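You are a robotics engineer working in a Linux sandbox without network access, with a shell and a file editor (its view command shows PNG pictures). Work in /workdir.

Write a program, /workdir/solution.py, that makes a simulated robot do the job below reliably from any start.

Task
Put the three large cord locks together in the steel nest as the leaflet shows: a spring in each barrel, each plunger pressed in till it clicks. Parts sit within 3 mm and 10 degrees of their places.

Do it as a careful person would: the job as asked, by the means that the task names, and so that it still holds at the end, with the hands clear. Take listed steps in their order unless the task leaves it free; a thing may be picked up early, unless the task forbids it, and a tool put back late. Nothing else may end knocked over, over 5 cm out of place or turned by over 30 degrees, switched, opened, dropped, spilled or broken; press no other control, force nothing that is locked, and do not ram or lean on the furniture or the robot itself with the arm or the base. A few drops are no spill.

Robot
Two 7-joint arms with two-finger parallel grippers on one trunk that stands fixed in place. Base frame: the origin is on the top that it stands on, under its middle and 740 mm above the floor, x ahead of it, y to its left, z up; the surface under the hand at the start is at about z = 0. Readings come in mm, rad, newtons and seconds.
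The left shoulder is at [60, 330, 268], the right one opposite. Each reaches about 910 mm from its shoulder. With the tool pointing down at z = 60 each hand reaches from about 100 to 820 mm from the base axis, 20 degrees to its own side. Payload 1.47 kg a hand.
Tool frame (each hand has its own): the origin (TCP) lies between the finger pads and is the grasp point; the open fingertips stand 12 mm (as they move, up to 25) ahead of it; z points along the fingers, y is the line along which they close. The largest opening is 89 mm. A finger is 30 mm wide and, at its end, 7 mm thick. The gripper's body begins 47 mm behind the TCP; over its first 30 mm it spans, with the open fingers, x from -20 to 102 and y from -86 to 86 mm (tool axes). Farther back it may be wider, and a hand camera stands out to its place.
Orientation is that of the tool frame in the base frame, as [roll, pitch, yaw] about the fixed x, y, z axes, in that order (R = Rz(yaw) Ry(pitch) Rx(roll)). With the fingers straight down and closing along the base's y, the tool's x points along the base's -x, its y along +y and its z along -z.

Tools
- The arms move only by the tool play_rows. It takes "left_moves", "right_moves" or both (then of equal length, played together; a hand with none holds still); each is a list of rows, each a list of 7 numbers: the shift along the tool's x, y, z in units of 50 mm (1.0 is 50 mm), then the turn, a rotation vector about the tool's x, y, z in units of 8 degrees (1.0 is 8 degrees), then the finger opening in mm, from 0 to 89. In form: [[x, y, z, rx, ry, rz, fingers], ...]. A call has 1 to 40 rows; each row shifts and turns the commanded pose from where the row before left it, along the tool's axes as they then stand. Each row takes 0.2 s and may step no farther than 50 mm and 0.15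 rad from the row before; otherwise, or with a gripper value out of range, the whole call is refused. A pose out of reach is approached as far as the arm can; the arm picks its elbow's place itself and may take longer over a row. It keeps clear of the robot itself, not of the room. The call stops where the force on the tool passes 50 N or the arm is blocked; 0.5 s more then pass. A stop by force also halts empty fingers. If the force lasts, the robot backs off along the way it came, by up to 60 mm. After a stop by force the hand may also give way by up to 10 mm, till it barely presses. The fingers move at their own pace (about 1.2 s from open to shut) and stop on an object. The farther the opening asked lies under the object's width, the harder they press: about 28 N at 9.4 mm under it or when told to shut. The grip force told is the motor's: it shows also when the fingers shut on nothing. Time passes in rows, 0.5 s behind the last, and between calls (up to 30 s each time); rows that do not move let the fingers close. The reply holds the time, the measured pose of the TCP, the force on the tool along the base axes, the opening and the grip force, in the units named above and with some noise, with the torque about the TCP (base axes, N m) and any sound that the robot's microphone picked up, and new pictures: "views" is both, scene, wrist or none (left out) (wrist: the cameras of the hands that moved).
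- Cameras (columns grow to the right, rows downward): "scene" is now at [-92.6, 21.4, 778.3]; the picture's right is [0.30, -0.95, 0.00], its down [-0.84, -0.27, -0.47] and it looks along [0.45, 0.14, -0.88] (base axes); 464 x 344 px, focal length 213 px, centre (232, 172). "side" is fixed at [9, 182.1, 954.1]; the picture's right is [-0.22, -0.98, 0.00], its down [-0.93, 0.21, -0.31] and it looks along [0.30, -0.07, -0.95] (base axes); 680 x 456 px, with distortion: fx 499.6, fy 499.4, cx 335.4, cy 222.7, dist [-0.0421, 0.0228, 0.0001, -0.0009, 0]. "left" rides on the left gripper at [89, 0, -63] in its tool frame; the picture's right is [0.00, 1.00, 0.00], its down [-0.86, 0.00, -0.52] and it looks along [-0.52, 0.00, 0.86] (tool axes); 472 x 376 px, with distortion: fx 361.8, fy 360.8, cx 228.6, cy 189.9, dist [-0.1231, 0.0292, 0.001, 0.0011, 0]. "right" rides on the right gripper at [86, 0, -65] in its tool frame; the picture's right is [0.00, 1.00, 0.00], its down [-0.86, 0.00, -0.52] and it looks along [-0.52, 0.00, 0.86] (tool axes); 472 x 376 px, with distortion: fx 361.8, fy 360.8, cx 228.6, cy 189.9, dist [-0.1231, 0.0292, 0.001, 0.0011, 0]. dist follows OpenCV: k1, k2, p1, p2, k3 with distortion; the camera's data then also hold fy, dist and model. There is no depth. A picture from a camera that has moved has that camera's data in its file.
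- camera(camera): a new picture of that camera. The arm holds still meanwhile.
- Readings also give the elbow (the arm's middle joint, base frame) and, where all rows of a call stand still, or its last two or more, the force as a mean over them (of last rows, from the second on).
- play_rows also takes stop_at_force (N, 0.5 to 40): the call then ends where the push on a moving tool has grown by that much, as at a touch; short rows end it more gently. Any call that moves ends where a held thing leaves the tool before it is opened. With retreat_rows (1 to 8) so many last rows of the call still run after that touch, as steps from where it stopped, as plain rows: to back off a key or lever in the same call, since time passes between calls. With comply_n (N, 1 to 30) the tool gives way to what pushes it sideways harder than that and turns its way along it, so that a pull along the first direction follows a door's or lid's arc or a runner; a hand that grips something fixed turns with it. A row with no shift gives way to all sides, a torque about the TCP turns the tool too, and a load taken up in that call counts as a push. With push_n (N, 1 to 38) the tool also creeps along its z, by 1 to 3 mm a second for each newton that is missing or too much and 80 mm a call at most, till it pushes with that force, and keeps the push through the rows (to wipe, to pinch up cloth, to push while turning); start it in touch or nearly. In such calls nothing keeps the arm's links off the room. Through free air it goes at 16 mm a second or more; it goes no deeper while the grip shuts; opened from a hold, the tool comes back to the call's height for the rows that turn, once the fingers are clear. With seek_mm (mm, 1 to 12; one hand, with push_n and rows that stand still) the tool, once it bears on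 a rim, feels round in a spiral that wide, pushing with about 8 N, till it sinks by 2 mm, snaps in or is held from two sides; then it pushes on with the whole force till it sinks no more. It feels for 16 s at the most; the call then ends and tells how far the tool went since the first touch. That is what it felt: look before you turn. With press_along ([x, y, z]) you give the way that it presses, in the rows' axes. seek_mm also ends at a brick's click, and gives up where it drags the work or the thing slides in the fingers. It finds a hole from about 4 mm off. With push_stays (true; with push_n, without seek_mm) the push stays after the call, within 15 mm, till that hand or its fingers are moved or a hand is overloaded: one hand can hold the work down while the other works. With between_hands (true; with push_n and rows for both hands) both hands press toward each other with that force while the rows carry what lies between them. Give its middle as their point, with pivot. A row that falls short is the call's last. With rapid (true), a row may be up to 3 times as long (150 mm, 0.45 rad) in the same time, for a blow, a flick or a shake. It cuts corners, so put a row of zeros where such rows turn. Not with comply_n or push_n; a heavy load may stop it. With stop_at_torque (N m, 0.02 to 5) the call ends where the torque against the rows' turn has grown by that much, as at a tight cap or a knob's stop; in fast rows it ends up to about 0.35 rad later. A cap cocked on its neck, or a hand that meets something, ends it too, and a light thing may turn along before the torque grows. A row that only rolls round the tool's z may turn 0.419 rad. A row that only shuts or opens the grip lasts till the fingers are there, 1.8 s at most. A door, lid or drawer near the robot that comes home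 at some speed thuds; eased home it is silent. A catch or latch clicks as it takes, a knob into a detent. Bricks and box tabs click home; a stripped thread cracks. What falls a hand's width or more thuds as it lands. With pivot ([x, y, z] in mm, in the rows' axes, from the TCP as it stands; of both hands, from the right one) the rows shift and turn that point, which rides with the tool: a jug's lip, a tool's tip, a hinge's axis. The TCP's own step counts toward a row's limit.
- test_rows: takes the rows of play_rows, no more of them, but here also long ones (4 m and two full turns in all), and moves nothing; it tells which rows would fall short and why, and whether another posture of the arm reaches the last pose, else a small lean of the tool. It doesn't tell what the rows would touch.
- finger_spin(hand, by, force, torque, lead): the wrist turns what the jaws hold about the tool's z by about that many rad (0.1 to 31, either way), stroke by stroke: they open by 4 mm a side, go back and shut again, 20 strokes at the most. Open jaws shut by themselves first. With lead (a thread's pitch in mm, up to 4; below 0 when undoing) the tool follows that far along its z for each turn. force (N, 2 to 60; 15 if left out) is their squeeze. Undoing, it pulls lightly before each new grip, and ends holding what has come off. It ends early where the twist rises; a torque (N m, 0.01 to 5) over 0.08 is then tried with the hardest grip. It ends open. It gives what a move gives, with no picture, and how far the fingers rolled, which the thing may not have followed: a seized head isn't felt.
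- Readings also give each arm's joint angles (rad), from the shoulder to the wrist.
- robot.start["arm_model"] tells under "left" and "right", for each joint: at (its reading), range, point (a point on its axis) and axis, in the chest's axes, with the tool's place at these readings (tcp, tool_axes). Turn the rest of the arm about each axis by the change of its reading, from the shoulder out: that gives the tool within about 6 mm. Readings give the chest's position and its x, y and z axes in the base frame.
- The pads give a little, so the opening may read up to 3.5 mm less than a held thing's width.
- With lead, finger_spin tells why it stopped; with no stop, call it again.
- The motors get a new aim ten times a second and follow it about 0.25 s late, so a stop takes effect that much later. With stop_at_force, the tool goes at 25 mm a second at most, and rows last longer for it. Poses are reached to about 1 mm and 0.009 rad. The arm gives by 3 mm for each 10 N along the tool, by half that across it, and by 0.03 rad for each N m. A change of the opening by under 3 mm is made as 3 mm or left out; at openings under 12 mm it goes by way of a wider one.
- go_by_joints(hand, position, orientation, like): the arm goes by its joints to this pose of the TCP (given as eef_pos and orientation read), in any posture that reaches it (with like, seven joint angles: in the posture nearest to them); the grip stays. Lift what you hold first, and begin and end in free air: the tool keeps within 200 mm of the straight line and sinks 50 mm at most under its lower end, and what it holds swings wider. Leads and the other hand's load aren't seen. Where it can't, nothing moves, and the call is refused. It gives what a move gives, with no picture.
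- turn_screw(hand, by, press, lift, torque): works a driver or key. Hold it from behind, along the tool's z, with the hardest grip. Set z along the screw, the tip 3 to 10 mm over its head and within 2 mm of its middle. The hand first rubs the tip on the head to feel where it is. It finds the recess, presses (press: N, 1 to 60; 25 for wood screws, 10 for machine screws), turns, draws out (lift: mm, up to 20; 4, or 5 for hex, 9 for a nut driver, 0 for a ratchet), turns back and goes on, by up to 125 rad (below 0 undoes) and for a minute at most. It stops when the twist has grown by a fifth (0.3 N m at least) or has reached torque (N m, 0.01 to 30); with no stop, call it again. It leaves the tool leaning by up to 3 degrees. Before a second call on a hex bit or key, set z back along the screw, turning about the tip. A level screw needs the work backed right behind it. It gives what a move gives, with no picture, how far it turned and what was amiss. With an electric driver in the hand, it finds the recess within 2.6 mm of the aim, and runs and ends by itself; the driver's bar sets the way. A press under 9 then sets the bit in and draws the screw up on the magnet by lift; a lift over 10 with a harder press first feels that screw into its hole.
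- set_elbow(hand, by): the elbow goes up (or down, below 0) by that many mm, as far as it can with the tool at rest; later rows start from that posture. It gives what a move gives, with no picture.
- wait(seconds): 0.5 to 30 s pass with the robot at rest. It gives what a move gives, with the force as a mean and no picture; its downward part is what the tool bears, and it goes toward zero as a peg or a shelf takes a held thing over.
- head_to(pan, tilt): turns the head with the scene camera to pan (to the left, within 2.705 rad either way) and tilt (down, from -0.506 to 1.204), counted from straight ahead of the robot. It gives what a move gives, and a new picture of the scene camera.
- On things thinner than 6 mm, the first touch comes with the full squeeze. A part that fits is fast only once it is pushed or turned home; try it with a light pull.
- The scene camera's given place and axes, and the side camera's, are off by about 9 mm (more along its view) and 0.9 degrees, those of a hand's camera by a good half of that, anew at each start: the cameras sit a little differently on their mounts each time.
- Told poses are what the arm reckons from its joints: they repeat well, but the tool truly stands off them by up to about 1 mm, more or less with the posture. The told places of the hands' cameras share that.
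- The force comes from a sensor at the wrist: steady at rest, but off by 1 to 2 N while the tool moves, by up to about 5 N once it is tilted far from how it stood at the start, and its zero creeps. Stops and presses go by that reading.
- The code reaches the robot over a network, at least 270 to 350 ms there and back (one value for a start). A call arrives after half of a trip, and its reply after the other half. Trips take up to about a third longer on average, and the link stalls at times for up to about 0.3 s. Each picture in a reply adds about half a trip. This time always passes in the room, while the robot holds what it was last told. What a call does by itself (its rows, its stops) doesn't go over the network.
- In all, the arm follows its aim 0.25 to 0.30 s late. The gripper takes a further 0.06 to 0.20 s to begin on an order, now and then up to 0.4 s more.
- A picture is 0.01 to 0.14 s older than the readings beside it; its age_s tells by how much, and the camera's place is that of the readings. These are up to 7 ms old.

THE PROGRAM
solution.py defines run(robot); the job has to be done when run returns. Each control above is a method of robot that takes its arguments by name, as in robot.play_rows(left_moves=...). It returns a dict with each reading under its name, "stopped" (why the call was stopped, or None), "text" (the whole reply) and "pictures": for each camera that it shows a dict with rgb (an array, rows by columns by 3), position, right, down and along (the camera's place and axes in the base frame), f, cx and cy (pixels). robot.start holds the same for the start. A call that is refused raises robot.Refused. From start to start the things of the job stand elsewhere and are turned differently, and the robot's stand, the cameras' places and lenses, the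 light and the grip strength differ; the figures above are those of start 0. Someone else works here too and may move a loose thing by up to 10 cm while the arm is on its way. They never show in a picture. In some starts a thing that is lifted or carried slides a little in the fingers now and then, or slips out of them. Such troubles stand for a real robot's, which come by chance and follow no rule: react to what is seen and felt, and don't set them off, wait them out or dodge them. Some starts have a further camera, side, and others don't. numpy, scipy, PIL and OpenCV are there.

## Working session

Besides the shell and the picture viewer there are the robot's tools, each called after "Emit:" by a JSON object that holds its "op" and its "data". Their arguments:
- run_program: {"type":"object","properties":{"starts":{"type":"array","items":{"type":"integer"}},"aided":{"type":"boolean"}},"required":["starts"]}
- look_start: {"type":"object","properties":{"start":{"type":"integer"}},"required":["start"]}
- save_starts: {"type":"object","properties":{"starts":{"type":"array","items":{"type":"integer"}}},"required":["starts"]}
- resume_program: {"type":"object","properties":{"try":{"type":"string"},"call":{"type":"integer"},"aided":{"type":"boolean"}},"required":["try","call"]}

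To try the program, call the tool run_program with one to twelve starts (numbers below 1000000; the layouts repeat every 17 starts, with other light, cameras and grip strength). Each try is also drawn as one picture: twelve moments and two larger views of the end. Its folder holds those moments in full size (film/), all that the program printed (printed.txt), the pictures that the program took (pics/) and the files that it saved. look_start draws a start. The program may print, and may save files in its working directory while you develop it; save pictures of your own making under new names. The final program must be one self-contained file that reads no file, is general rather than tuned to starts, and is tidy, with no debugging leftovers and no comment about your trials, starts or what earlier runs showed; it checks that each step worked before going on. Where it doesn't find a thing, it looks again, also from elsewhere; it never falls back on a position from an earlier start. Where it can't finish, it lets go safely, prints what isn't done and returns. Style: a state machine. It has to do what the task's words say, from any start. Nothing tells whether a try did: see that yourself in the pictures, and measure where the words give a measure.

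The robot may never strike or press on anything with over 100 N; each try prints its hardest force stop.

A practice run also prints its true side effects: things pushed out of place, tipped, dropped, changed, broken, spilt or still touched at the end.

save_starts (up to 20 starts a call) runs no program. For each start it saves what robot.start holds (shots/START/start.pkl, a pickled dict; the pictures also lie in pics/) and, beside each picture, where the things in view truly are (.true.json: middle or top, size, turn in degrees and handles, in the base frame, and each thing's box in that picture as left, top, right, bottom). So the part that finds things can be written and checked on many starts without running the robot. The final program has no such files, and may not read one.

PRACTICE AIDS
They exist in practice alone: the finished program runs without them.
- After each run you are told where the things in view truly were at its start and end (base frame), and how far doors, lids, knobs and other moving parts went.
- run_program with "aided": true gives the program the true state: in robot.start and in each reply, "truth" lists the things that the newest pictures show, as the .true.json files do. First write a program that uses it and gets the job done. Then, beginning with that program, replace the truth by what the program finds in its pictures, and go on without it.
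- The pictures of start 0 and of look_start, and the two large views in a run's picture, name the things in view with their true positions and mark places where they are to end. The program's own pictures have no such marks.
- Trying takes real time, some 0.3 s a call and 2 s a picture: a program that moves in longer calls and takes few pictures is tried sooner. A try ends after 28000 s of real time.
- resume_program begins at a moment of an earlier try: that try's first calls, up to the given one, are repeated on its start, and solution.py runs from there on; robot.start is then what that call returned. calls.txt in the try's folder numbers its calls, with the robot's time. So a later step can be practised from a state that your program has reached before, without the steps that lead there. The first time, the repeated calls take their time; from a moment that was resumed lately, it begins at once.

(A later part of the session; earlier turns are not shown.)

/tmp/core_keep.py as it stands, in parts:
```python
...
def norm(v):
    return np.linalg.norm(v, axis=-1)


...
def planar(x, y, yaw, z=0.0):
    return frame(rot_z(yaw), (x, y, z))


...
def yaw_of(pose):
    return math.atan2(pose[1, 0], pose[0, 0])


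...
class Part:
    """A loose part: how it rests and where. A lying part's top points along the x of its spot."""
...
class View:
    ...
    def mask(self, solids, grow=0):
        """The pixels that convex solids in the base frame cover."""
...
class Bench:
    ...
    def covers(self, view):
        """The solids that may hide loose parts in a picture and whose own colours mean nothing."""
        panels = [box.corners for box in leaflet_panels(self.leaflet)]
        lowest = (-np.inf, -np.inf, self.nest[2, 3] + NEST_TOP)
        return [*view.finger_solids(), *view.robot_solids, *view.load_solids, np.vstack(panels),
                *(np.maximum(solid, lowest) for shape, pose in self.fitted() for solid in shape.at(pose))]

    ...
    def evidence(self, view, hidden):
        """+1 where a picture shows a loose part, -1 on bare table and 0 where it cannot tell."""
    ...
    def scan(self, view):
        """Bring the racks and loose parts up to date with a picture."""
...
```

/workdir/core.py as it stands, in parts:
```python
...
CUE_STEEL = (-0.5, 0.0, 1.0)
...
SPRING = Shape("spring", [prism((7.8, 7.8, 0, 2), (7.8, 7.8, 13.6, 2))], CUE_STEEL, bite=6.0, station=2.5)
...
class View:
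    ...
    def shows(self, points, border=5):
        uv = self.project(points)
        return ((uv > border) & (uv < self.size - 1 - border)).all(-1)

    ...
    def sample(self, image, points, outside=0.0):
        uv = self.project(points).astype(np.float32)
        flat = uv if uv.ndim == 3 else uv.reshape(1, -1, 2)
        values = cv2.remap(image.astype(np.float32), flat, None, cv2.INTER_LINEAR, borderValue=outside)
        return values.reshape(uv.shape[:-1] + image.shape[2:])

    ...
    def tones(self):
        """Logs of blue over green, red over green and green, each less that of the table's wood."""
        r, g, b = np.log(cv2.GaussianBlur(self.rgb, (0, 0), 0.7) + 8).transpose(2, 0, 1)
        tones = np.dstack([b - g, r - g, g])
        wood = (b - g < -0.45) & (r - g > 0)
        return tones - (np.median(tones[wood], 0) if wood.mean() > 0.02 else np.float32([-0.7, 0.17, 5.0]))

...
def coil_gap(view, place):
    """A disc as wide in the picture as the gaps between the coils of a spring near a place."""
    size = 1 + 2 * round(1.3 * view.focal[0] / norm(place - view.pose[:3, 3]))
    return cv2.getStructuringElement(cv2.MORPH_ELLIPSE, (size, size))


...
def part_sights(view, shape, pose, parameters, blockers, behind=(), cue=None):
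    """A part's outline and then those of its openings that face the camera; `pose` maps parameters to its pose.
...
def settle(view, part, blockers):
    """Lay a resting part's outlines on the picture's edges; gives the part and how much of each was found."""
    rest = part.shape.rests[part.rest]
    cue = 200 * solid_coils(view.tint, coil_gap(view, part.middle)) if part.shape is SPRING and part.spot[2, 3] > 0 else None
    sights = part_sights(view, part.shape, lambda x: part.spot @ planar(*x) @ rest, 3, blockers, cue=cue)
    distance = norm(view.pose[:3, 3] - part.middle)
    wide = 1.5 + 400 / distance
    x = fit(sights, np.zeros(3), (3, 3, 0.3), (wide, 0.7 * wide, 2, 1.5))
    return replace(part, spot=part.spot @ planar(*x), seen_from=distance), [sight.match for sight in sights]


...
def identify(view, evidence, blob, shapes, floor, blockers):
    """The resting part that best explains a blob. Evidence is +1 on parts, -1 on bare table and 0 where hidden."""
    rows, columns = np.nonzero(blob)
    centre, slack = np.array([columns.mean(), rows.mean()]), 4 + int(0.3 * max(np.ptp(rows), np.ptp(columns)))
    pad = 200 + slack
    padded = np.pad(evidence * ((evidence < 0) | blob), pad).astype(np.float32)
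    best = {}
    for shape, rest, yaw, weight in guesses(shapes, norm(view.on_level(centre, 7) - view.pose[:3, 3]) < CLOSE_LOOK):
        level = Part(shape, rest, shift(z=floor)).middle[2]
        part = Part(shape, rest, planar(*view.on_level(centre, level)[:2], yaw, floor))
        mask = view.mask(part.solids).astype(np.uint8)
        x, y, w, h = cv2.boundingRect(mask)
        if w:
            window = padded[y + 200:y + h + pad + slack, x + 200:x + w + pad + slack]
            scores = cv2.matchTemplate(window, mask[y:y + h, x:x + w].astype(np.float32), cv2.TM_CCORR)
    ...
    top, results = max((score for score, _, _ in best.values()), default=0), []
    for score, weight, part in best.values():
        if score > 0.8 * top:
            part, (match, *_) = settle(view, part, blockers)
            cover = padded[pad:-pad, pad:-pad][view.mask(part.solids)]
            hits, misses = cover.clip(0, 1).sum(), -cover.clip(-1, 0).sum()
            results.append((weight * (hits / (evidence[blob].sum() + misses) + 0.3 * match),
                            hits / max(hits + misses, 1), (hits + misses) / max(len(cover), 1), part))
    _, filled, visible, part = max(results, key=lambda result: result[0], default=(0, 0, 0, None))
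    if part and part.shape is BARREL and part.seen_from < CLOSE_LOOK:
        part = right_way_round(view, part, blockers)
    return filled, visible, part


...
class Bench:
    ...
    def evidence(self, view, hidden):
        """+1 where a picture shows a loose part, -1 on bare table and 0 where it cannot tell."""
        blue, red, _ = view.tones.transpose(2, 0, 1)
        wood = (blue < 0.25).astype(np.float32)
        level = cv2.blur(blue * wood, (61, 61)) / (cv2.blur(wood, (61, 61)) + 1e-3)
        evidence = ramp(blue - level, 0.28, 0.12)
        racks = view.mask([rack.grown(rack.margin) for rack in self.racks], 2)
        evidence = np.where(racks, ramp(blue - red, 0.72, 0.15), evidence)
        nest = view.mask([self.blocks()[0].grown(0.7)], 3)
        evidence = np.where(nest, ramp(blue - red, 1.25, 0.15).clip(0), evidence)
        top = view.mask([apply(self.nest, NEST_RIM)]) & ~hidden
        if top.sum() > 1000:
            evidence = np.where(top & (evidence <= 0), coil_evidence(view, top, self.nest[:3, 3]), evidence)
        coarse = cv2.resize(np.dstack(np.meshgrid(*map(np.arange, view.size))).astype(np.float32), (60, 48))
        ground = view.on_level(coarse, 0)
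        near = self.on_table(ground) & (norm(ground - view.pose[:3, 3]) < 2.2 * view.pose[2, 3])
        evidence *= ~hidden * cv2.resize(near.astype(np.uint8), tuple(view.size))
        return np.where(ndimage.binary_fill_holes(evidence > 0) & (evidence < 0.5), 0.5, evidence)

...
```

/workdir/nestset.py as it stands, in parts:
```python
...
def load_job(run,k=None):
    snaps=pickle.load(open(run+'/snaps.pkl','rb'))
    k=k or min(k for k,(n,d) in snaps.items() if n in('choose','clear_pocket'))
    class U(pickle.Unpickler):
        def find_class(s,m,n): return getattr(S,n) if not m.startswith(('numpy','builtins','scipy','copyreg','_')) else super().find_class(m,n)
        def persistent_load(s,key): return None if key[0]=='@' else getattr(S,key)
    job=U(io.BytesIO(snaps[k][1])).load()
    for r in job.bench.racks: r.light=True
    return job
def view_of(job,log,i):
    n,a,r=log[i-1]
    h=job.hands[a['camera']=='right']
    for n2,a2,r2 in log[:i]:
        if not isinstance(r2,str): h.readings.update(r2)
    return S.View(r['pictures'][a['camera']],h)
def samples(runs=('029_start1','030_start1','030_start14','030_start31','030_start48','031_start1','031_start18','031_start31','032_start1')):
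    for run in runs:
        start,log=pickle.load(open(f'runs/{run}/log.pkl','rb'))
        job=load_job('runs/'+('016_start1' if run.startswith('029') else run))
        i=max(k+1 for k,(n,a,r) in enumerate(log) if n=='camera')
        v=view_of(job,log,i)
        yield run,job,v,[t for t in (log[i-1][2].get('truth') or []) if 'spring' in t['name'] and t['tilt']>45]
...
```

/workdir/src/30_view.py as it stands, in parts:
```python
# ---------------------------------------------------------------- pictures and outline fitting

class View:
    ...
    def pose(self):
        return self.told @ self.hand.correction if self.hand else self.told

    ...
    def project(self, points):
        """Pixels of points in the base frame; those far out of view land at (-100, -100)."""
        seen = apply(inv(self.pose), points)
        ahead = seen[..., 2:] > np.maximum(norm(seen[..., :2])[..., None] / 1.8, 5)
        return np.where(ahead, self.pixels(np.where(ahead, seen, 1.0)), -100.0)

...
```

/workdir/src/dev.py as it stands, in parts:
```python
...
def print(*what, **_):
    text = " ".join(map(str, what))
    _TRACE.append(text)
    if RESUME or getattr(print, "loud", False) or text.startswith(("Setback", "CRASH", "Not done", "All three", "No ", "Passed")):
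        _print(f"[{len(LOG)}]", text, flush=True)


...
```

```bash
cd /workdir && cat > t47.py <<'E'
from nestset import *
import cv2
run='runs/038_start104'
start,log=pickle.load(open(run+'/log.pkl','rb'))
snaps=pickle.load(open(run+'/snaps.pkl','rb'))
out=[]
for c in (137,140,152,155,159,182,194,197,201,212,215,219):
    job=load_job(run,max(k for k in snaps if k<c))
    v=view_of(job,log,c)
    t=[t for t in log[c-1][2]['truth'] if 'spring' in t['name'] and t['tilt']>45][0]
    px=v.project(np.array([t['centre']],float))[0] if hasattr(v,'project') else None
    x,y=map(int,px); im=np.pad(log[c-1][2]['pictures'][log[c-1][1]['camera']]['rgb'][...,::-1],((40,40),(40,40),(0,0)))[y+5:y+75,x+5:x+75]
    im=cv2.resize(im,None,fx=3.5,fy=3.5,interpolation=cv2.INTER_CUBIC)
    d=np.array(t['centre'])-v.pose[:3,3]
    job.bench.loose=[]; job.bench.scan(v)
    p=min(job.bench.loose,key=lambda p:np.linalg.norm(p.middle-t['centre']))
    cv2.putText(im,f"{c} d{np.linalg.norm(d):.0f} a{np.degrees(np.arccos(-d[2]/np.linalg.norm(d))):.0f} {p.rest}",(3,16),0,0.55,(0,0,255),2); out.append(im)
cv2.imwrite('v/m.png',np.vstack([np.hstack(out[:6]),np.hstack(out[6:])]))
E
grep -n "def " src/30_view.py; python3 t47.py
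```

```text
6:    def __init__(self, picture, hand=None):
19:    def pose(self):
23:    def tool(self):
26:    def pixels(self, seen):
35:    def project(self, points):
41:    def shows(self, points, border=5):
45:    def on_level(self, uv, z):
54:    def sample(self, image, points, outside=0.0):
60:    def mask(self, solids, grow=0):
77:    def finger_solids(self):
86:    def tones(self):
94:    def tint(self):
103:def hull_of(seen):
110:def depth_inside(polygon, points):
115:def outline(view, solids, blockers):
145:def find_edges(cue, uv, normal, reach):
166:    def __init__(self, view, cue, solids, blockers=lambda x: (), weight=1.0, contrast=8.0):
173:    def match(self):
177:def fit(sights, guess, spread, reaches):
194:        def misses(x):
```

View /workdir/v/m.png

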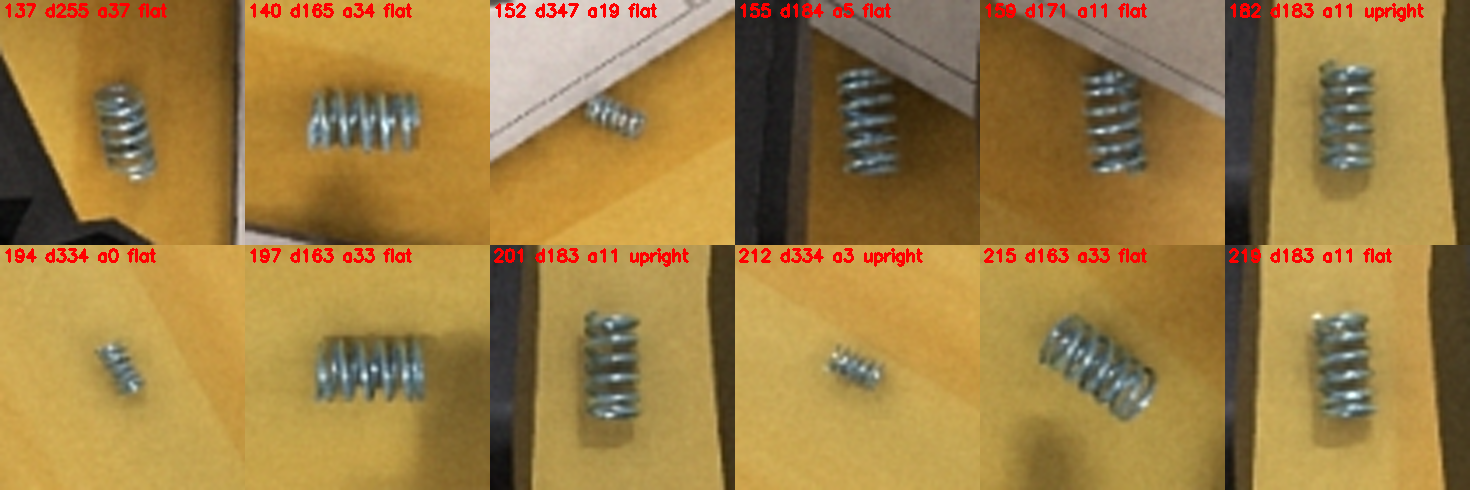

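```bash
cd /workdir && cat /tmp/mc.txt; sed -n 84,211p src/30_view.py
```

```text
1 plunger (flat) at (336, -41) cost 3.6 staged True  3s
done 1
4 plunger (flat) at (103, -167) cost 6.7 staged True  2s
4 plunger (flat) at (167, -312) cost 6.0 staged True  6s
4 plunger (flat) at (142, -299) NONE  1s
4 plunger (flat) at (208, -191) cost 8.3 staged True  3s
4 plunger (flat) at (152, -309) NONE  1s
done 4
5 plunger (flat) at (163, 39) cost 1.4 staged True  2s
5 plunger (flat) at (179, 53) cost 1.4 staged True  2s
5 plunger (flat) at (111, 111) cost 2.3 staged True  2s
5 plunger (flat) at (322, 185) cost 1.2 staged True  2s
done 5
16 plunger (flat) at (227, -232) cost 2.8 staged True  2s
done 16
0 plunger (flat) at (127, -180) cost 2.9 staged True  2s
0 plunger (flat) at (416, 311) cost 1.9 staged True  2s
0 plunger (flat) at (483, 213) cost 2.8 staged True  2s
done 0
7 plunger (flat) at (534, -232) cost 1.7 staged True  2s

    @cached_property
    def tones(self):
        """Logs of blue over green, red over green and green, each less that of the table's wood."""
        r, g, b = np.log(cv2.GaussianBlur(self.rgb, (0, 0), 0.7) + 8).transpose(2, 0, 1)
        tones = np.dstack([b - g, r - g, g])
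        wood = (b - g < -0.45) & (r - g > 0)
        return tones - (np.median(tones[wood], 0) if wood.mean() > 0.02 else np.float32([-0.7, 0.17, 5.0]))

    @cached_property
    def tint(self):
        """A spring's wire is a little bluer and greener than the nest's steel, in light and in shade."""
        red, green, blue = np.log(self.rgb + 12).transpose(2, 0, 1)
        return (green + blue) / 2 - red


HULL_SCALE = 360.0


def hull_of(seen):
    """Indices and undistorted picture places of the corners of a solid's outline."""
    flat = (seen[:, :2] / seen[:, 2:] * HULL_SCALE).astype(np.float32)
    order = cv2.convexHull(flat, returnPoints=False).ravel()
    return order, flat[order]


def depth_inside(polygon, points):
    edge = unit(np.roll(polygon, -1, 0) - polygon)
    return ((points[:, None] - polygon) * edge[:, ::-1] * [-1, 1]).sum(2).min(1)


def outline(view, solids, blockers):
    """Marks along the visible outline of convex solids: two corner indices, the share between, pixel and normal."""
    if min(solid[:, 2].min() for solid in solids) < 5:
        return [np.zeros(0)] * 5
    hulls = [hull_of(solid) for solid in solids]
    covers = [hull_of(solid)[1] for solid in blockers if solid[:, 2].min() > 5]
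    marks, first = [], 0
    for k, (order, polygon) in enumerate(hulls):
        run = np.r_[0, np.cumsum(norm(np.roll(polygon, -1, 0) - polygon))]
        count = int(np.clip(run[-1] / 2.5, 12, 400))
        at = (np.arange(count) + 0.5) * run[-1] / count
        edge = np.searchsorted(run, at) - 1
        i, j = order[edge], order[(edge + 1) % len(order)]
        a, b = solids[k][i], solids[k][j]
        share = (at - run[edge]) / (run[edge + 1] - run[edge])
        share = (share * a[:, 2] / (share * a[:, 2] + (1 - share) * b[:, 2]))[:, None]
        seen = a + share * (b - a)
        flat, uv = seen[:, :2] / seen[:, 2:] * HULL_SCALE, view.pixels(seen)
        normal = unit(view.pixels(seen + 0.01 * (b - a)) - uv)[:, ::-1] * [1, -1]
        keep = ((uv > 4) & (uv < view.size - 5)).all(1) & (norm(flat) < 1.2 * HULL_SCALE)
        for other, (_, polygon) in enumerate(hulls):
            if other != k:
                keep &= depth_inside(polygon, flat) < -1.5
        for polygon in covers:
            keep &= depth_inside(polygon, flat) < -3
        marks.append([v[keep] for v in (i + first, j + first, share, uv, normal)])
        first += len(solids[k])
    return [np.concatenate(v) for v in zip(*marks)]


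def find_edges(cue, uv, normal, reach):
    """For each mark, how far out along its normal the cue drops, and by how much."""
    t = np.arange(-reach - 2.0, reach + 2.01, 0.5)
    line, side = uv[:, None] + t[:, None] * normal[:, None], (normal[:, ::-1] * [1, -1])[:, None]
    profile = np.mean([cv2.remap(cue, (line + s * side).astype(np.float32), None, cv2.INTER_CUBIC,
                                 borderMode=cv2.BORDER_REPLICATE) for s in (-1, 0, 1)], 0)
    drop, t = (profile[:, :-4] + profile[:, 1:-3] - profile[:, 3:-1] - profile[:, 4:]) / 2, t[2:-2]
    inner = drop[:, 1:-1]
    peaks = inner * ((inner >= drop[:, :-2]) & (inner >= drop[:, 2:]) & (inner > 0))
    best, rows = np.argmax(peaks * np.exp(-(t[1:-1] / reach) ** 2), 1), np.arange(len(uv))
    before, peak, after = (drop[rows, best + k] for k in range(3))
    fine = np.clip(0.5 * (after - before) / np.maximum(2 * peak - before - after, 1e-6), -1, 1)
    return t[best + 1] + 0.5 * fine, peaks[rows, best]


class Sight:
    """An outline to look for: `solids` and `blockers` map the fit's parameters to solids in the camera's frame.

    The cue is a grey picture, or the weights on red, green and blue that make one, in which the thing is bright.
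    """

    def __init__(self, view, cue, solids, blockers=lambda x: (), weight=1.0, contrast=8.0):
        self.view, self.solids, self.blockers = view, solids, blockers
        self.cue = np.float32(cue) if np.ndim(cue) == 2 else view.rgb @ np.float32(cue)
        self.weight, self.contrast = weight, contrast
        self.marks = self.hits = 0

    @property
    def match(self):
        return self.hits / max(self.marks, 1)


def fit(sights, guess, spread, reaches):
    """The parameters that lay the outlines on the pictures' edges, with `spread` as the guess's uncertainty."""
    guess, spread = np.array(guess, float), np.array(spread, float)
    x, nudges = guess.copy(), np.diag(np.minimum(spread / 100, 1e-3))
    for reach in reaches:
        found = []
        for sight in sights:
            i, j, share, uv, normal = outline(sight.view, sight.solids(x), sight.blockers(x))
            sight.marks, sight.hits = len(uv), 0
            if len(uv):
                offset, drop = find_edges(sight.cue, uv, normal, reach)
                trust = sight.weight * np.clip(drop / sight.contrast - 0.5, 0, 1)
                sight.hits = int(((np.abs(offset) < 1) & (trust > 0)).sum())
                found.append((sight, i, j, share, uv + offset[:, None] * normal, normal, trust))
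        if not found:
            break

        def misses(x):
            each = []
            for sight, i, j, share, uv, normal, _ in found:
                v = np.vstack(sight.solids(x))
                each.append(((sight.view.pixels(v[i] + share * (v[j] - v[i])) - uv) * normal).sum(1))
            return np.concatenate(each)

        miss, trust = misses(x), np.concatenate([f[-1] for f in found])
        jacobian = np.stack([(misses(x + nudge) - miss) / nudge.sum() for nudge in nudges], 1)
        step = np.zeros(len(x))
        for scale in np.geomspace(reach, max(0.6, reach / 5), 6):
            weight = trust / (1 + ((miss + jacobian @ step) / scale) ** 2) ** 2
            step = -np.linalg.solve(jacobian.T @ (weight[:, None] * jacobian) + np.diag(spread ** -2),
                                    jacobian.T @ (weight * miss) + (x - guess) / spread ** 2)
        x = x + step
    return x
```

```bash
cd /workdir && cat > t48.py <<'E'
from nestset import *
import cv2
run='runs/038_start104'
start,log=pickle.load(open(run+'/log.pkl','rb'))
snaps=pickle.load(open(run+'/snaps.pkl','rb'))
out=[]
for c in (137,140,152,155,159,182,194,197,201,212,215,219):
    job=load_job(run,max(k for k in snaps if k<c))
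    v=view_of(job,log,c)
    t=[t for t in log[c-1][2]['truth'] if 'spring' in t['name'] and t['tilt']>45][0]
    px=v.project(np.array([t['centre']],float))[0]
    ev=job.bench.evidence(v,v.mask(job.bench.covers(v),4))
    x,y=map(int,px); im=np.pad(np.dstack([((ev+1)*127).astype(np.uint8)]*3),((40,40),(40,40),(0,0)))[y+5:y+75,x+5:x+75]
    im=cv2.resize(im,None,fx=3.5,fy=3.5,interpolation=cv2.INTER_NEAREST)
    job.bench.loose=[]; job.bench.scan(v)
    ps=[p for p in job.bench.loose if np.linalg.norm(p.middle-t['centre'])<15]
    print(c,[(p.rest,(p.middle-t['centre']).round(1).tolist(),round((np.degrees(S.yaw_of(p.spot))-t['yaw'])%180)) for p in ps])
    cv2.putText(im,f"{c}",(3,16),0,0.55,(0,0,255),2); out.append(im)
cv2.imwrite('v/m.png',np.vstack([np.hstack(out[:6]),np.hstack(out[6:])]))
E
python3 t48.py
```

```text
137 []
140 [('flat', [0.6, -0.9, -0.1], 84)]
152 [('flat', [2.5, 0.1, -0.1], 86)]
155 [('flat', [0.9, 0.4, -0.1], 91)]
159 [('flat', [0.9, 1.2, -0.1], 90)]
182 [('upright', [0.2, 0.9, 2.8], 133)]
194 [('flat', [-0.2, -1.5, -0.1], 84)]
197 [('flat', [0.0, -0.1, -0.1], 90)]
201 [('upright', [-0.8, 1.7, 2.8], 137)]
212 [('upright', [2.5, 0.2, 2.8], 130)]
215 [('flat', [0.7, -0.5, -0.1], 85)]
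219 [('flat', [2.1, -0.2, -0.1], 96)]
```

View /workdir/v/m.png

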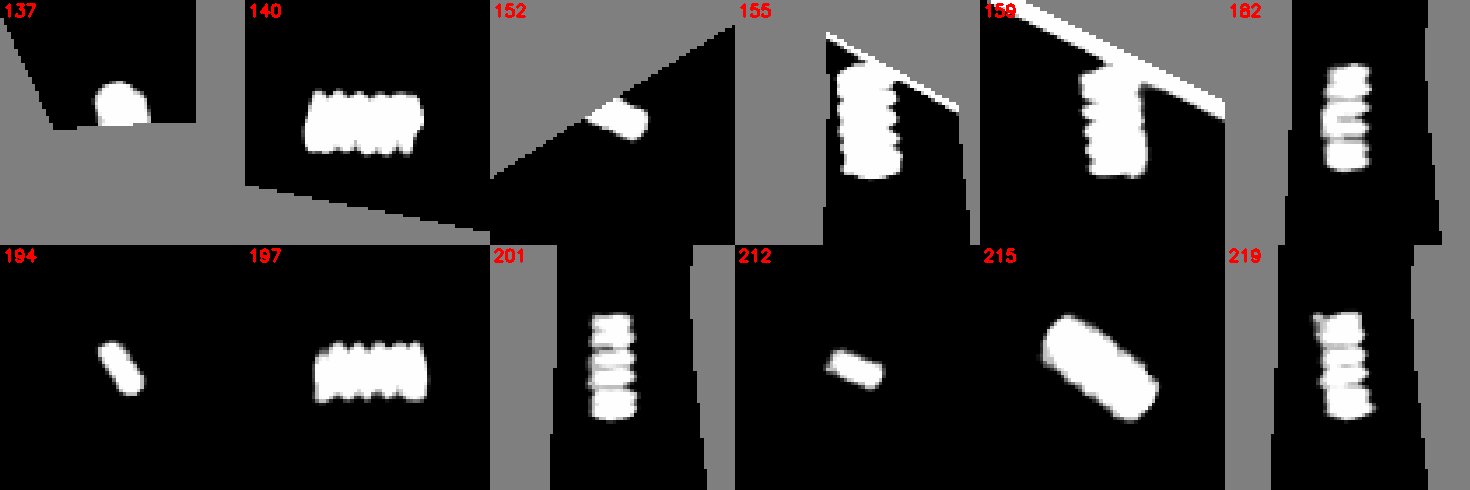

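```bash
cd /workdir && sed 's/^    _, filled, visible, part = max(results/    print("    ", [(k[1], round(v[0]), round(np.degrees(yaw_of(v[2].spot)))) for k, v in best.items()], [(r[3].rest, round(r[0], 2), round(r[1], 2), round(np.degrees(yaw_of(r[3].spot)))) for r in results], int(evidence[blob].sum())) if SPRING in shapes else 0\n&/' core.py > /tmp/dbg.py && SRC=/tmp/dbg.py python3 t48.py; cat /tmp/mc.txt | tail -n +18
```

```text
     [('upright', 113, 0), ('flat', 129, 150)] [('upright', np.float32(0.94), np.float32(0.81), -1), ('flat', np.float32(1.14), np.float32(0.94), 148)] 147
137 []
     [('upright', 72, 0), ('flat', 415, 150)] [('flat', np.float32(1.04), np.float32(0.91), 144)] 498
140 [('flat', [0.6, -0.9, -0.1], 84)]
     [('upright', 78, 0), ('flat', 107, 75)] [('flat', np.float32(1.16), np.float32(0.98), 77)] 120
152 [('flat', [2.5, 0.1, -0.1], 86)]
     [('upright', 252, 0), ('flat', 371, 75)] [('flat', np.float32(1.05), np.float32(0.95), 82)] 441
155 [('flat', [0.9, 0.4, -0.1], 91)]
     [('upright', 307, 0), ('flat', 356, 75)] [('upright', np.float32(0.87), np.float32(0.95), -2), ('flat', np.float32(1.02), np.float32(0.93), 81)] 416
159 [('flat', [0.9, 1.2, -0.1], 90)]
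     [('upright', 136, 0), ('flat', 97, 135)] [('upright', np.float32(0.77), np.float32(0.74), -2)] 276
182 [('upright', [0.2, 0.9, 2.8], 133)]
     [('upright', 52, 0), ('flat', 67, 135)] [('flat', np.float32(0.75), np.float32(0.65), 128)] 98
194 [('flat', [-0.2, -1.5, -0.1], 84)]
     [('upright', 9, 0), ('flat', 316, 135)] [('flat', np.float32(0.98), np.float32(0.83), 134)] 427
197 [('flat', [0.0, -0.1, -0.1], 90)]
     [('upright', 139, 0), ('flat', 90, 120)] [('upright', np.float32(0.79), np.float32(0.74), 1)] 281
201 [('upright', [-0.8, 1.7, 2.8], 137)]
     [('upright', 53, 0), ('flat', 57, 135)] [('upright', np.float32(0.72), np.float32(0.84), 0), ('flat', np.float32(0.71), np.float32(0.61), 139)] 90
212 [('upright', [2.5, 0.2, 2.8], 130)]
     [('upright', 169, 0), ('flat', 408, 135)] [('flat', np.float32(1.05), np.float32(0.9), 135)] 494
215 [('flat', [0.7, -0.5, -0.1], 85)]
     [('upright', 156, 0), ('flat', 140, 150)] [('upright', np.float32(0.75), np.float32(0.75), -1), ('flat', np.float32(0.75), np.float32(0.65), 146)] 306
219 [('flat', [2.1, -0.2, -0.1], 96)]
0 plunger (flat) at (483, 213) cost 2.8 staged True  2s
done 0
7 plunger (flat) at (534, -232) cost 1.7 staged True  2s
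7 plunger (flat) at (174, 94) cost 1.4 staged True  2s
done 7
9 plunger (flat) at (445, -1) cost 1.9 staged True  2s
done 9
2 plunger (flat) at (205, -169) cost 1.8 staged True  2s
2 plunger (flat) at (567, -181) cost 2.0 staged True  2s
2 plunger (flat) at (410, -257) cost 2.4 staged True  2s
2 plunger (flat) at (315, -247) cost 1.4 staged True  2s
done 2
3 plunger (flat) at (332, -219) cost 1.7 staged True  2s
3 plunger (flat) at (310, -227) cost 1.5 staged True  2s
done 3
6 plunger (flat) at (292, 13) cost 1.8 staged True  2s
6 plunger (flat) at (332, -317) cost 1.6 staged True  2s
6 plunger (flat) at (411, -28) cost 1.8 staged True  2s
6 plunger (flat) at (309, -11) cost 3.1 staged True  2s
done 6
```

```bash
cd /workdir && python3 - <<'E'
s=open('core.py').read()
old='''    padded = np.pad(evidence * ((evidence < 0) | blob), pad).astype(np.float32)
'''
new='''    fringe = ndimage.binary_dilation(blob, iterations=FRINGE) if SPRING in shapes and FRINGE else blob
    padded = np.pad(evidence * ((evidence < 0) & ~fringe | blob), pad).astype(np.float32)
'''
assert old in s
open('/tmp/dbg.py','w').write(s.replace(old,new)+"\nFRINGE=0\n")
E
cat > t49.py <<'E'
from nestset import *
from collections import Counter
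res=Counter(); errs={}
for run in sys.argv[1:]:
    start,log=pickle.load(open(run+'/log.pkl','rb'))
    snaps=pickle.load(open(run+'/snaps.pkl','rb'))
    first=min(k for k,(n,d) in snaps.items() if n=='choose')
    for c in range(5,len(log)+1):
        if log[c-1][0]!='camera' or isinstance(log[c-1][2],str): continue
        ts=[t for t in log[c-1][2].get('truth') or [] if 'spring' in t['name'] and (t['centre'][2]<8 or t['tilt']>45)]
        if not ts: continue
        job=load_job(run,max([k for k in snaps if first<=k<c] or [first]))
        v=view_of(job,log,c)
        hid=v.mask(job.bench.covers(v),4)
        ts=[t for t in ts if v.shows(np.array([t['centre']],float),25).all() and not v.sample(hid.astype(np.float32),np.array([t['centre']],float))[0] and np.linalg.norm(t['centre']-v.pose[:3,3])<480]
        if not ts: continue
        for fr in (0,1,2):
            S.FRINGE=fr; job.bench.loose=[]; job.bench.scan(v)
            for t in ts:
                ps=[p for p in job.bench.loose if p.shape is S.SPRING and np.linalg.norm(p.middle-t['centre'])<15]
                true='flat' if t['tilt']>45 else 'upright'; d=np.linalg.norm(t['centre']-v.pose[:3,3])
                got=ps[0].rest if ps else 'none'
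                res[true,'near' if d<260 else 'far',got,fr]+=1
                if got!=true and d<260: print(run,c,fr,true,got,round(d))
for k in sorted(res): print(k,res[k])
E
export OMP_NUM_THREADS=1; (SRC=/tmp/dbg.py python3 t49.py runs/038_start10[2-7] > /tmp/a.txt 2>&1 & SRC=/tmp/dbg.py python3 t49.py runs/038_start10[89] runs/038_start11* runs/033_start1 > /tmp/b.txt 2>&1; wait); cat /tmp/a.txt /tmp/b.txt
```

```text
runs/038_start103 88 0 flat none 136
runs/038_start103 88 1 flat none 136
runs/038_start103 88 2 flat none 136
runs/038_start103 229 0 flat none 133
runs/038_start103 229 1 flat none 133
runs/038_start103 229 2 flat none 133
runs/038_start103 249 0 flat none 126
runs/038_start103 249 1 flat none 126
runs/038_start103 249 2 flat none 126
runs/038_start104 172 0 flat none 135
runs/038_start104 172 1 flat none 135
runs/038_start104 172 2 flat none 135
runs/038_start104 182 0 flat upright 183
runs/038_start104 182 1 flat upright 183
runs/038_start104 182 2 flat upright 183
runs/038_start104 201 0 flat upright 183
runs/038_start104 201 1 flat upright 183
runs/038_start104 201 2 flat upright 183
runs/038_start107 114 0 upright none 226
runs/038_start107 114 1 upright none 226
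runs/038_start107 114 2 upright none 226
runs/038_start107 131 0 upright none 257
runs/038_start107 131 1 upright none 257
runs/038_start107 131 2 upright none 257
('flat', 'far', 'flat', 0) 4
('flat', 'far', 'flat', 1) 5
('flat', 'far', 'flat', 2) 5
('flat', 'far', 'upright', 0) 1
('flat', 'near', 'flat', 0) 18
('flat', 'near', 'flat', 1) 18
('flat', 'near', 'flat', 2) 18
('flat', 'near', 'none', 0) 4
('flat', 'near', 'none', 1) 4
('flat', 'near', 'none', 2) 4
('flat', 'near', 'upright', 0) 2
('flat', 'near', 'upright', 1) 2
('flat', 'near', 'upright', 2) 2
('upright', 'far', 'none', 0) 1
('upright', 'far', 'none', 1) 1
('upright', 'far', 'none', 2) 1
('upright', 'far', 'upright', 0) 50
('upright', 'far', 'upright', 1) 50
('upright', 'far', 'upright', 2) 50
('upright', 'near', 'none', 0) 2
('upright', 'near', 'none', 1) 2
('upright', 'near', 'none', 2) 2
('upright', 'near', 'upright', 0) 88
('upright', 'near', 'upright', 1) 88
('upright', 'near', 'upright', 2) 88
runs/038_start112 11 0 upright none 252
runs/038_start112 11 1 upright none 252
runs/038_start112 11 2 upright none 252
runs/038_start112 14 0 upright none 260
runs/038_start112 14 1 upright none 260
runs/038_start112 14 2 upright none 260
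runs/038_start112 17 0 upright none 253
runs/038_start112 17 1 upright none 253
runs/038_start112 17 2 upright none 253
runs/038_start112 226 0 upright none 243
runs/038_start112 226 1 upright none 243
runs/038_start112 226 2 upright none 243
runs/038_start112 237 0 upright none 157
runs/038_start112 237 1 upright none 157
runs/038_start112 237 2 upright none 157
runs/038_start116 83 0 flat none 124
runs/038_start116 83 1 flat none 124
runs/038_start116 83 2 flat none 124
runs/038_start116 142 0 flat none 244
runs/038_start116 142 1 flat none 244
runs/038_start116 161 0 flat none 244
runs/038_start116 161 1 flat none 244
runs/038_start116 178 0 flat none 230
runs/033_start1 220 0 flat none 206
runs/033_start1 220 1 flat none 206
runs/033_start1 220 2 flat none 206
('flat', 'far', 'none', 0) 1
('flat', 'far', 'none', 1) 1
('flat', 'far', 'none', 2) 1
('flat', 'near', 'flat', 0) 18
('flat', 'near', 'flat', 1) 19
('flat', 'near', 'flat', 2) 21
('flat', 'near', 'none', 0) 5
('flat', 'near', 'none', 1) 4
('flat', 'near', 'none', 2) 2
('upright', 'far', 'none', 0) 2
('upright', 'far', 'none', 1) 2
('upright', 'far', 'none', 2) 2
('upright', 'far', 'upright', 0) 40
('upright', 'far', 'upright', 1) 40
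('upright', 'far', 'upright', 2) 40
('upright', 'near', 'none', 0) 5
('upright', 'near', 'none', 1) 5
('upright', 'near', 'none', 2) 5
('upright', 'near', 'upright', 0) 96
('upright', 'near', 'upright', 1) 96
('upright', 'near', 'upright', 2) 96
```

```bash
cd /workdir && sed -i 's/^FRINGE=0/FRINGE=2/; s/^    _, filled, visible, part = max(results/    print("    ", [(k[1], round(v[0]), round(np.degrees(yaw_of(v[2].spot)))) for k, v in best.items()], [(r[3].rest, round(float(r[0]), 2), round(float(r[1]), 2), round(float(r[2]), 2), round(np.degrees(yaw_of(r[3].spot)))) for r in results], int(evidence[blob].sum())) if SPRING in shapes else 0\n&/' /tmp/dbg.py && SRC=/tmp/dbg.py python3 t48.py | tail -14
```

```text
     [('upright', 180, 0), ('flat', 193, 135)] [('upright', 0.87, 0.87, 0.69, -2), ('flat', 0.87, 0.72, 0.7, 145)] 276
182 [('upright', [0.2, 0.9, 2.8], 133)]
     [('upright', 59, 0), ('flat', 90, 135)] [('flat', 0.86, 0.79, 0.73, 128)] 98
194 [('flat', [-0.2, -1.5, -0.1], 84)]
     [('upright', 60, 0), ('flat', 381, 135)] [('flat', 1.09, 0.96, 0.77, 134)] 427
197 [('flat', [0.0, -0.1, -0.1], 90)]
     [('upright', 187, 0), ('flat', 193, 135)] [('upright', 0.89, 0.89, 0.68, 1), ('flat', 0.86, 0.77, 0.66, 128)] 281
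201 [('upright', [-0.8, 1.7, 2.8], 137)]
     [('upright', 62, 0), ('flat', 82, 150)] [('flat', 1.02, 0.94, 0.63, 150)] 90
212 [('flat', [1.2, -1.3, -0.1], 100)]
     [('upright', 210, 0), ('flat', 454, 135)] [('flat', 1.13, 0.99, 0.8, 135)] 494
215 [('flat', [0.7, -0.5, -0.1], 85)]
     [('upright', 201, 0), ('flat', 226, 150)] [('upright', 0.83, 0.89, 0.73, 1), ('flat', 0.91, 0.83, 0.66, 146)] 306
219 [('flat', [2.1, -0.2, -0.1], 96)]
```

```bash
cd /workdir && python3 - <<'E'
s=open('core.py').read()
old='''    padded = np.pad(evidence * ((evidence < 0) | blob), pad).astype(np.float32)
'''
new='''    fringe = ndimage.binary_dilation(blob, iterations=2) if SPRING in shapes and FRINGE&1 else blob
    padded = np.pad(evidence * ((evidence < 0) & ~fringe | blob), pad).astype(np.float32)
'''
assert old in s; s=s.replace(old,new)
old='''        blue, red, _ = view.tones.transpose(2, 0, 1)
'''
new='''        blue, red, _ = view.tones.transpose(2, 0, 1)
        if FRINGE&2: blue = cv2.morphologyEx(blue, cv2.MORPH_CLOSE, coil_gap(view, view.pose[:3, 3] * [1, 1, 0]))
'''
assert old in s; s=s.replace(old,new)
old='''    sights = part_sights(view, part.shape, lambda x: part.spot'''
new='''    if FRINGE&4 and cue is None and part.shape is SPRING: cue = cv2.morphologyEx(view.rgb @ np.float32(CUE_STEEL), cv2.MORPH_CLOSE, coil_gap(view, part.middle))
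'''+old
assert old in s; s=s.replace(old,new)
open('/tmp/dbg.py','w').write(s+"\nFRINGE=0\n")
s=open('t49.py').read()
s=s.replace("for fr in (0,1,2):","for fr in (0,2,3,7):").replace("                if got!=true and d<260: print(run,c,fr,true,got,round(d))","""                if got!=true and 140<d<260 and got!='none': print(run,c,fr,true,got,round(d))
                if got==true and d<200: errs.setdefault((true,fr),[]).append((np.linalg.norm((ps[0].middle-t['centre'])[:2]),abs((np.degrees(S.yaw_of(ps[0].spot))-t['yaw'])%180-90)*(true=='flat')))""")
s+="for k in sorted(errs): print(k,len(errs[k]),np.mean(errs[k],0),np.max(errs[k],0))\n"
open('t49.py','w').write(s)
E
export OMP_NUM_THREADS=1; (SRC=/tmp/dbg.py python3 t49.py runs/038_start10[2-7] > /tmp/a.txt 2>&1 & SRC=/tmp/dbg.py python3 t49.py runs/038_start10[89] runs/038_start11* runs/033_start1 > /tmp/b.txt 2>&1; wait); cat /tmp/a.txt /tmp/b.txt | grep -v "'upright', 'far'"
```

```text
runs/038_start103 179 7 flat upright 222
runs/038_start104 182 0 flat upright 183
runs/038_start104 182 2 flat upright 183
runs/038_start104 201 0 flat upright 183
runs/038_start104 201 2 flat upright 183
runs/038_start104 201 3 flat upright 183
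runs/038_start104 201 7 flat upright 183
runs/038_start104 219 2 flat upright 183
('flat', 'far', 'flat', 0) 4
('flat', 'far', 'flat', 2) 4
('flat', 'far', 'flat', 3) 5
('flat', 'far', 'flat', 7) 5
('flat', 'far', 'upright', 0) 1
('flat', 'far', 'upright', 2) 1
('flat', 'near', 'flat', 0) 18
('flat', 'near', 'flat', 2) 17
('flat', 'near', 'flat', 3) 19
('flat', 'near', 'flat', 7) 18
('flat', 'near', 'none', 0) 4
('flat', 'near', 'none', 2) 4
('flat', 'near', 'none', 3) 4
('flat', 'near', 'none', 7) 4
('flat', 'near', 'upright', 0) 2
('flat', 'near', 'upright', 2) 3
('flat', 'near', 'upright', 3) 1
('flat', 'near', 'upright', 7) 2
('upright', 'near', 'none', 0) 2
('upright', 'near', 'none', 2) 2
('upright', 'near', 'none', 3) 2
('upright', 'near', 'none', 7) 2
('upright', 'near', 'upright', 0) 88
('upright', 'near', 'upright', 2) 88
('upright', 'near', 'upright', 3) 88
('upright', 'near', 'upright', 7) 88
('flat', 0) 13 [1.04 2.26] [2.09 5.98]
('flat', 2) 12 [0.96 1.89] [1.89 5.85]
('flat', 3) 14 [1.13 2.61] [2.29 7.29]
('flat', 7) 14 [1.22 3.23] [2.66 8.98]
('upright', 0) 36 [0.78 0.  ] [1.67 0.  ]
('upright', 2) 36 [0.78 0.  ] [1.66 0.  ]
('upright', 3) 36 [0.78 0.  ] [1.66 0.  ]
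('upright', 7) 36 [0.78 0.  ] [1.66 0.  ]
('flat', 'far', 'none', 0) 1
('flat', 'far', 'none', 2) 1
('flat', 'far', 'none', 3) 1
('flat', 'far', 'none', 7) 1
('flat', 'near', 'flat', 0) 18
('flat', 'near', 'flat', 2) 18
('flat', 'near', 'flat', 3) 21
('flat', 'near', 'flat', 7) 21
('flat', 'near', 'none', 0) 5
('flat', 'near', 'none', 2) 5
('flat', 'near', 'none', 3) 2
('flat', 'near', 'none', 7) 2
('upright', 'near', 'none', 0) 5
('upright', 'near', 'none', 2) 5
('upright', 'near', 'none', 3) 5
('upright', 'near', 'none', 7) 5
('upright', 'near', 'upright', 0) 96
('upright', 'near', 'upright', 2) 96
('upright', 'near', 'upright', 3) 96
('upright', 'near', 'upright', 7) 96
('flat', 0) 15 [1.15 1.49] [2.04 4.2 ]
('flat', 2) 15 [1.16 1.61] [2.03 4.39]
('flat', 3) 15 [1.16 1.6 ] [2.04 4.35]
('flat', 7) 15 [1.16 1.9 ] [2.03 4.79]
('upright', 0) 40 [1.06 0.  ] [3.28 0.  ]
('upright', 2) 40 [1.06 0.  ] [3.28 0.  ]
('upright', 3) 40 [1.06 0.  ] [3.28 0.  ]
('upright', 7) 40 [1.07 0.  ] [3.28 0.  ]
```

```bash
cd /workdir && cat > t50.py <<'E'
from nestset import *
import cv2
run='runs/038_start104'
start,log=pickle.load(open(run+'/log.pkl','rb'))
snaps=pickle.load(open(run+'/snaps.pkl','rb'))
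out=[]
for c in (182,201):
    job=load_job(run,max(k for k in snaps if k<c))
    v=view_of(job,log,c)
    t=[t for t in log[c-1][2]['truth'] if 'spring' in t['name'] and t['tilt']>45][0]
    x,y=map(int,v.project(np.array([t['centre']],float))[0])
    ev=job.bench.evidence(v,v.mask(job.bench.covers(v),4))
    m=v.mask(S.Part(S.SPRING,'flat',S.planar(*t['centre'][:2],np.radians(t['yaw']+90))).solids)
    print(m.sum(),(ev[y-22:y+22,x-12:x+12]>0).sum())
    print(v.tones[y,x-16:x+16,0])
    for im in (v.rgb[...,::-1].astype(np.uint8),np.dstack([((ev+1)*127).astype(np.uint8)]*2+[m.astype(np.uint8)*255]),np.dstack([np.clip(v.tones[...,0]*250+60,0,255).astype(np.uint8)]*3)):
        out.append(cv2.resize(im[y-30:y+30,x-25:x+25],None,fx=5,fy=5,interpolation=cv2.INTER_NEAREST))
cv2.imwrite('v/m.png',np.hstack(out))
E
python3 t50.py; sed -n 60,76p src/30_view.py
```

```text
551 320
[0.08 0.08 0.08 0.09 0.1  0.11 0.11 0.19 0.34 0.48 0.57 0.6  0.58 0.54 0.51 0.51 0.55 0.58 0.56 0.52 0.44 0.35 0.27 0.2  0.15 0.11 0.09 0.09 0.09 0.09 0.09 0.09]
569 330
[0.07 0.06 0.08 0.09 0.11 0.12 0.15 0.21 0.27 0.32 0.37 0.4  0.42 0.43 0.43 0.45 0.47 0.48 0.49 0.47 0.4  0.3  0.21 0.17 0.16 0.12 0.1  0.1  0.09 0.09 0.09 0.09]
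    def mask(self, solids, grow=0):
        """The pixels that convex solids in the base frame cover."""
        mask = np.zeros(self.rgb.shape[:2], np.uint8)
        for solid in solids:
            seen = apply(inv(self.pose), solid)
            if seen[:, 2].max() < 10:
                continue
            seen[:, 2] = np.maximum(seen[:, 2], 10)
            polygon = hull_of(seen)[1] / HULL_SCALE
            t = np.linspace(0, 1, 12, endpoint=False)[:, None]
            rim = (polygon[:, None] * (1 - t) + np.roll(polygon, -1, 0)[:, None] * t).reshape(-1, 2)
            rim = rim / np.maximum(norm(rim)[:, None] / 1.8, 1)
            cv2.fillPoly(mask, [np.round(self.pixels(np.c_[rim, np.ones(len(rim))]) * 8).astype(np.int32)], 1, shift=3)
        if grow:
            mask = cv2.dilate(mask, cv2.getStructuringElement(cv2.MORPH_ELLIPSE, (2 * grow + 1,) * 2))
        return mask > 0
```

View /workdir/v/m.png

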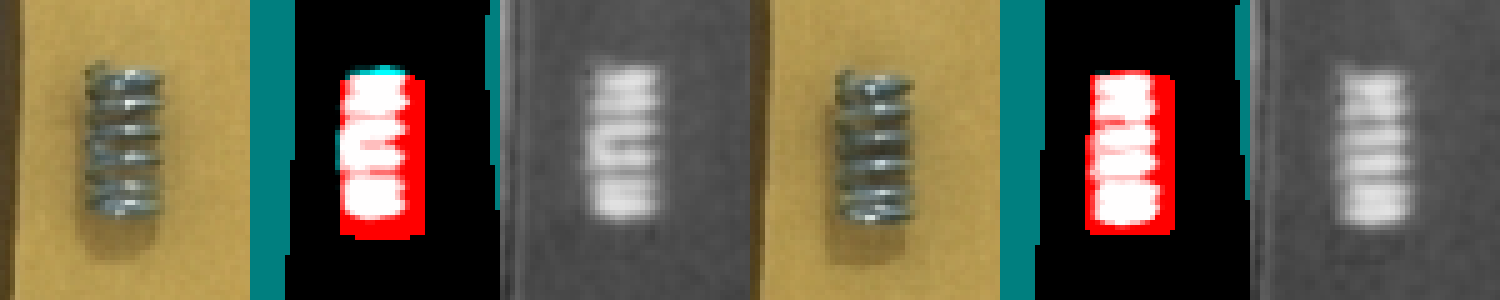

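```bash
cd /workdir && python3 - <<'E'
s=open('core.py').read()
old='''    padded = np.pad(evidence * ((evidence < 0) | blob), pad).astype(np.float32)
'''
new='''    if SPRING in shapes and FRINGE:
        grown = cv2.dilate(np.float32(evidence * blob), np.ones((3, 3)) if FRINGE&1 else cv2.getStructuringElement(cv2.MORPH_ELLIPSE,(5,5)))
        blob = (grown > 0) & ((evidence < 0) | blob)
        evidence = np.where(blob, grown, evidence)
        if FRINGE&4: evidence = np.where(ndimage.binary_dilation(blob) & ~blob, 0, evidence)
'''+old
assert old in s; s=s.replace(old,new)
open('/tmp/dbg.py','w').write(s+"\nFRINGE=0\n")
s=open('t49.py').read()
s=s.replace("for fr in (0,2,3,7):","for fr in (1,2,5):")
open('t49.py','w').write(s)
E
export OMP_NUM_THREADS=1; (SRC=/tmp/dbg.py python3 t49.py runs/038_start10[2-7] > /tmp/a.txt 2>&1 & SRC=/tmp/dbg.py python3 t49.py runs/038_start10[89] runs/038_start11* runs/033_start1 > /tmp/b.txt 2>&1; wait); cat /tmp/a.txt /tmp/b.txt
```

```text
('flat', 'far', 'flat', 1) 5
('flat', 'far', 'flat', 2) 5
('flat', 'far', 'flat', 5) 5
('flat', 'near', 'flat', 1) 20
('flat', 'near', 'flat', 2) 20
('flat', 'near', 'flat', 5) 20
('flat', 'near', 'none', 1) 4
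('flat', 'near', 'none', 2) 4
('flat', 'near', 'none', 5) 4
('upright', 'far', 'flat', 1) 1
('upright', 'far', 'flat', 2) 17
('upright', 'far', 'flat', 5) 7
('upright', 'far', 'none', 1) 1
('upright', 'far', 'none', 2) 1
('upright', 'far', 'none', 5) 1
('upright', 'far', 'upright', 1) 49
('upright', 'far', 'upright', 2) 33
('upright', 'far', 'upright', 5) 43
('upright', 'near', 'none', 1) 2
('upright', 'near', 'none', 2) 2
('upright', 'near', 'none', 5) 2
('upright', 'near', 'upright', 1) 88
('upright', 'near', 'upright', 2) 88
('upright', 'near', 'upright', 5) 88
('flat', 1) 15 [1.13 3.05] [2.24 9.78]
('flat', 2) 15 [1.07 2.91] [2.24 9.78]
('flat', 5) 15 [1.07 2.91] [2.24 9.78]
('upright', 1) 36 [0.78 0.  ] [1.67 0.  ]
('upright', 2) 36 [0.78 0.  ] [1.66 0.  ]
('upright', 5) 36 [0.78 0.  ] [1.67 0.  ]
runs/038_start112 17 2 upright flat 253
runs/033_start1 119 2 flat upright 189
('flat', 'far', 'none', 2) 1
('flat', 'far', 'none', 5) 1
('flat', 'far', 'upright', 1) 1
('flat', 'near', 'flat', 1) 22
('flat', 'near', 'flat', 2) 21
('flat', 'near', 'flat', 5) 22
('flat', 'near', 'none', 1) 1
('flat', 'near', 'none', 2) 1
('flat', 'near', 'none', 5) 1
('flat', 'near', 'upright', 2) 1
('upright', 'far', 'flat', 2) 16
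('upright', 'far', 'flat', 5) 2
('upright', 'far', 'none', 1) 2
('upright', 'far', 'none', 2) 2
('upright', 'far', 'none', 5) 2
('upright', 'far', 'upright', 1) 40
('upright', 'far', 'upright', 2) 24
('upright', 'far', 'upright', 5) 38
('upright', 'near', 'flat', 2) 1
('upright', 'near', 'none', 1) 5
('upright', 'near', 'none', 2) 3
('upright', 'near', 'none', 5) 5
('upright', 'near', 'upright', 1) 96
('upright', 'near', 'upright', 2) 97
('upright', 'near', 'upright', 5) 96
('flat', 1) 15 [1.17 1.52] [2.04 4.36]
('flat', 2) 14 [1.21 1.3 ] [2.03 2.72]
('flat', 5) 15 [1.18 1.53] [2.04 4.28]
('upright', 1) 40 [1.06 0.  ] [3.28 0.  ]
('upright', 2) 40 [1.06 0.  ] [3.28 0.  ]
('upright', 5) 40 [1.06 0.  ] [3.28 0.  ]
```

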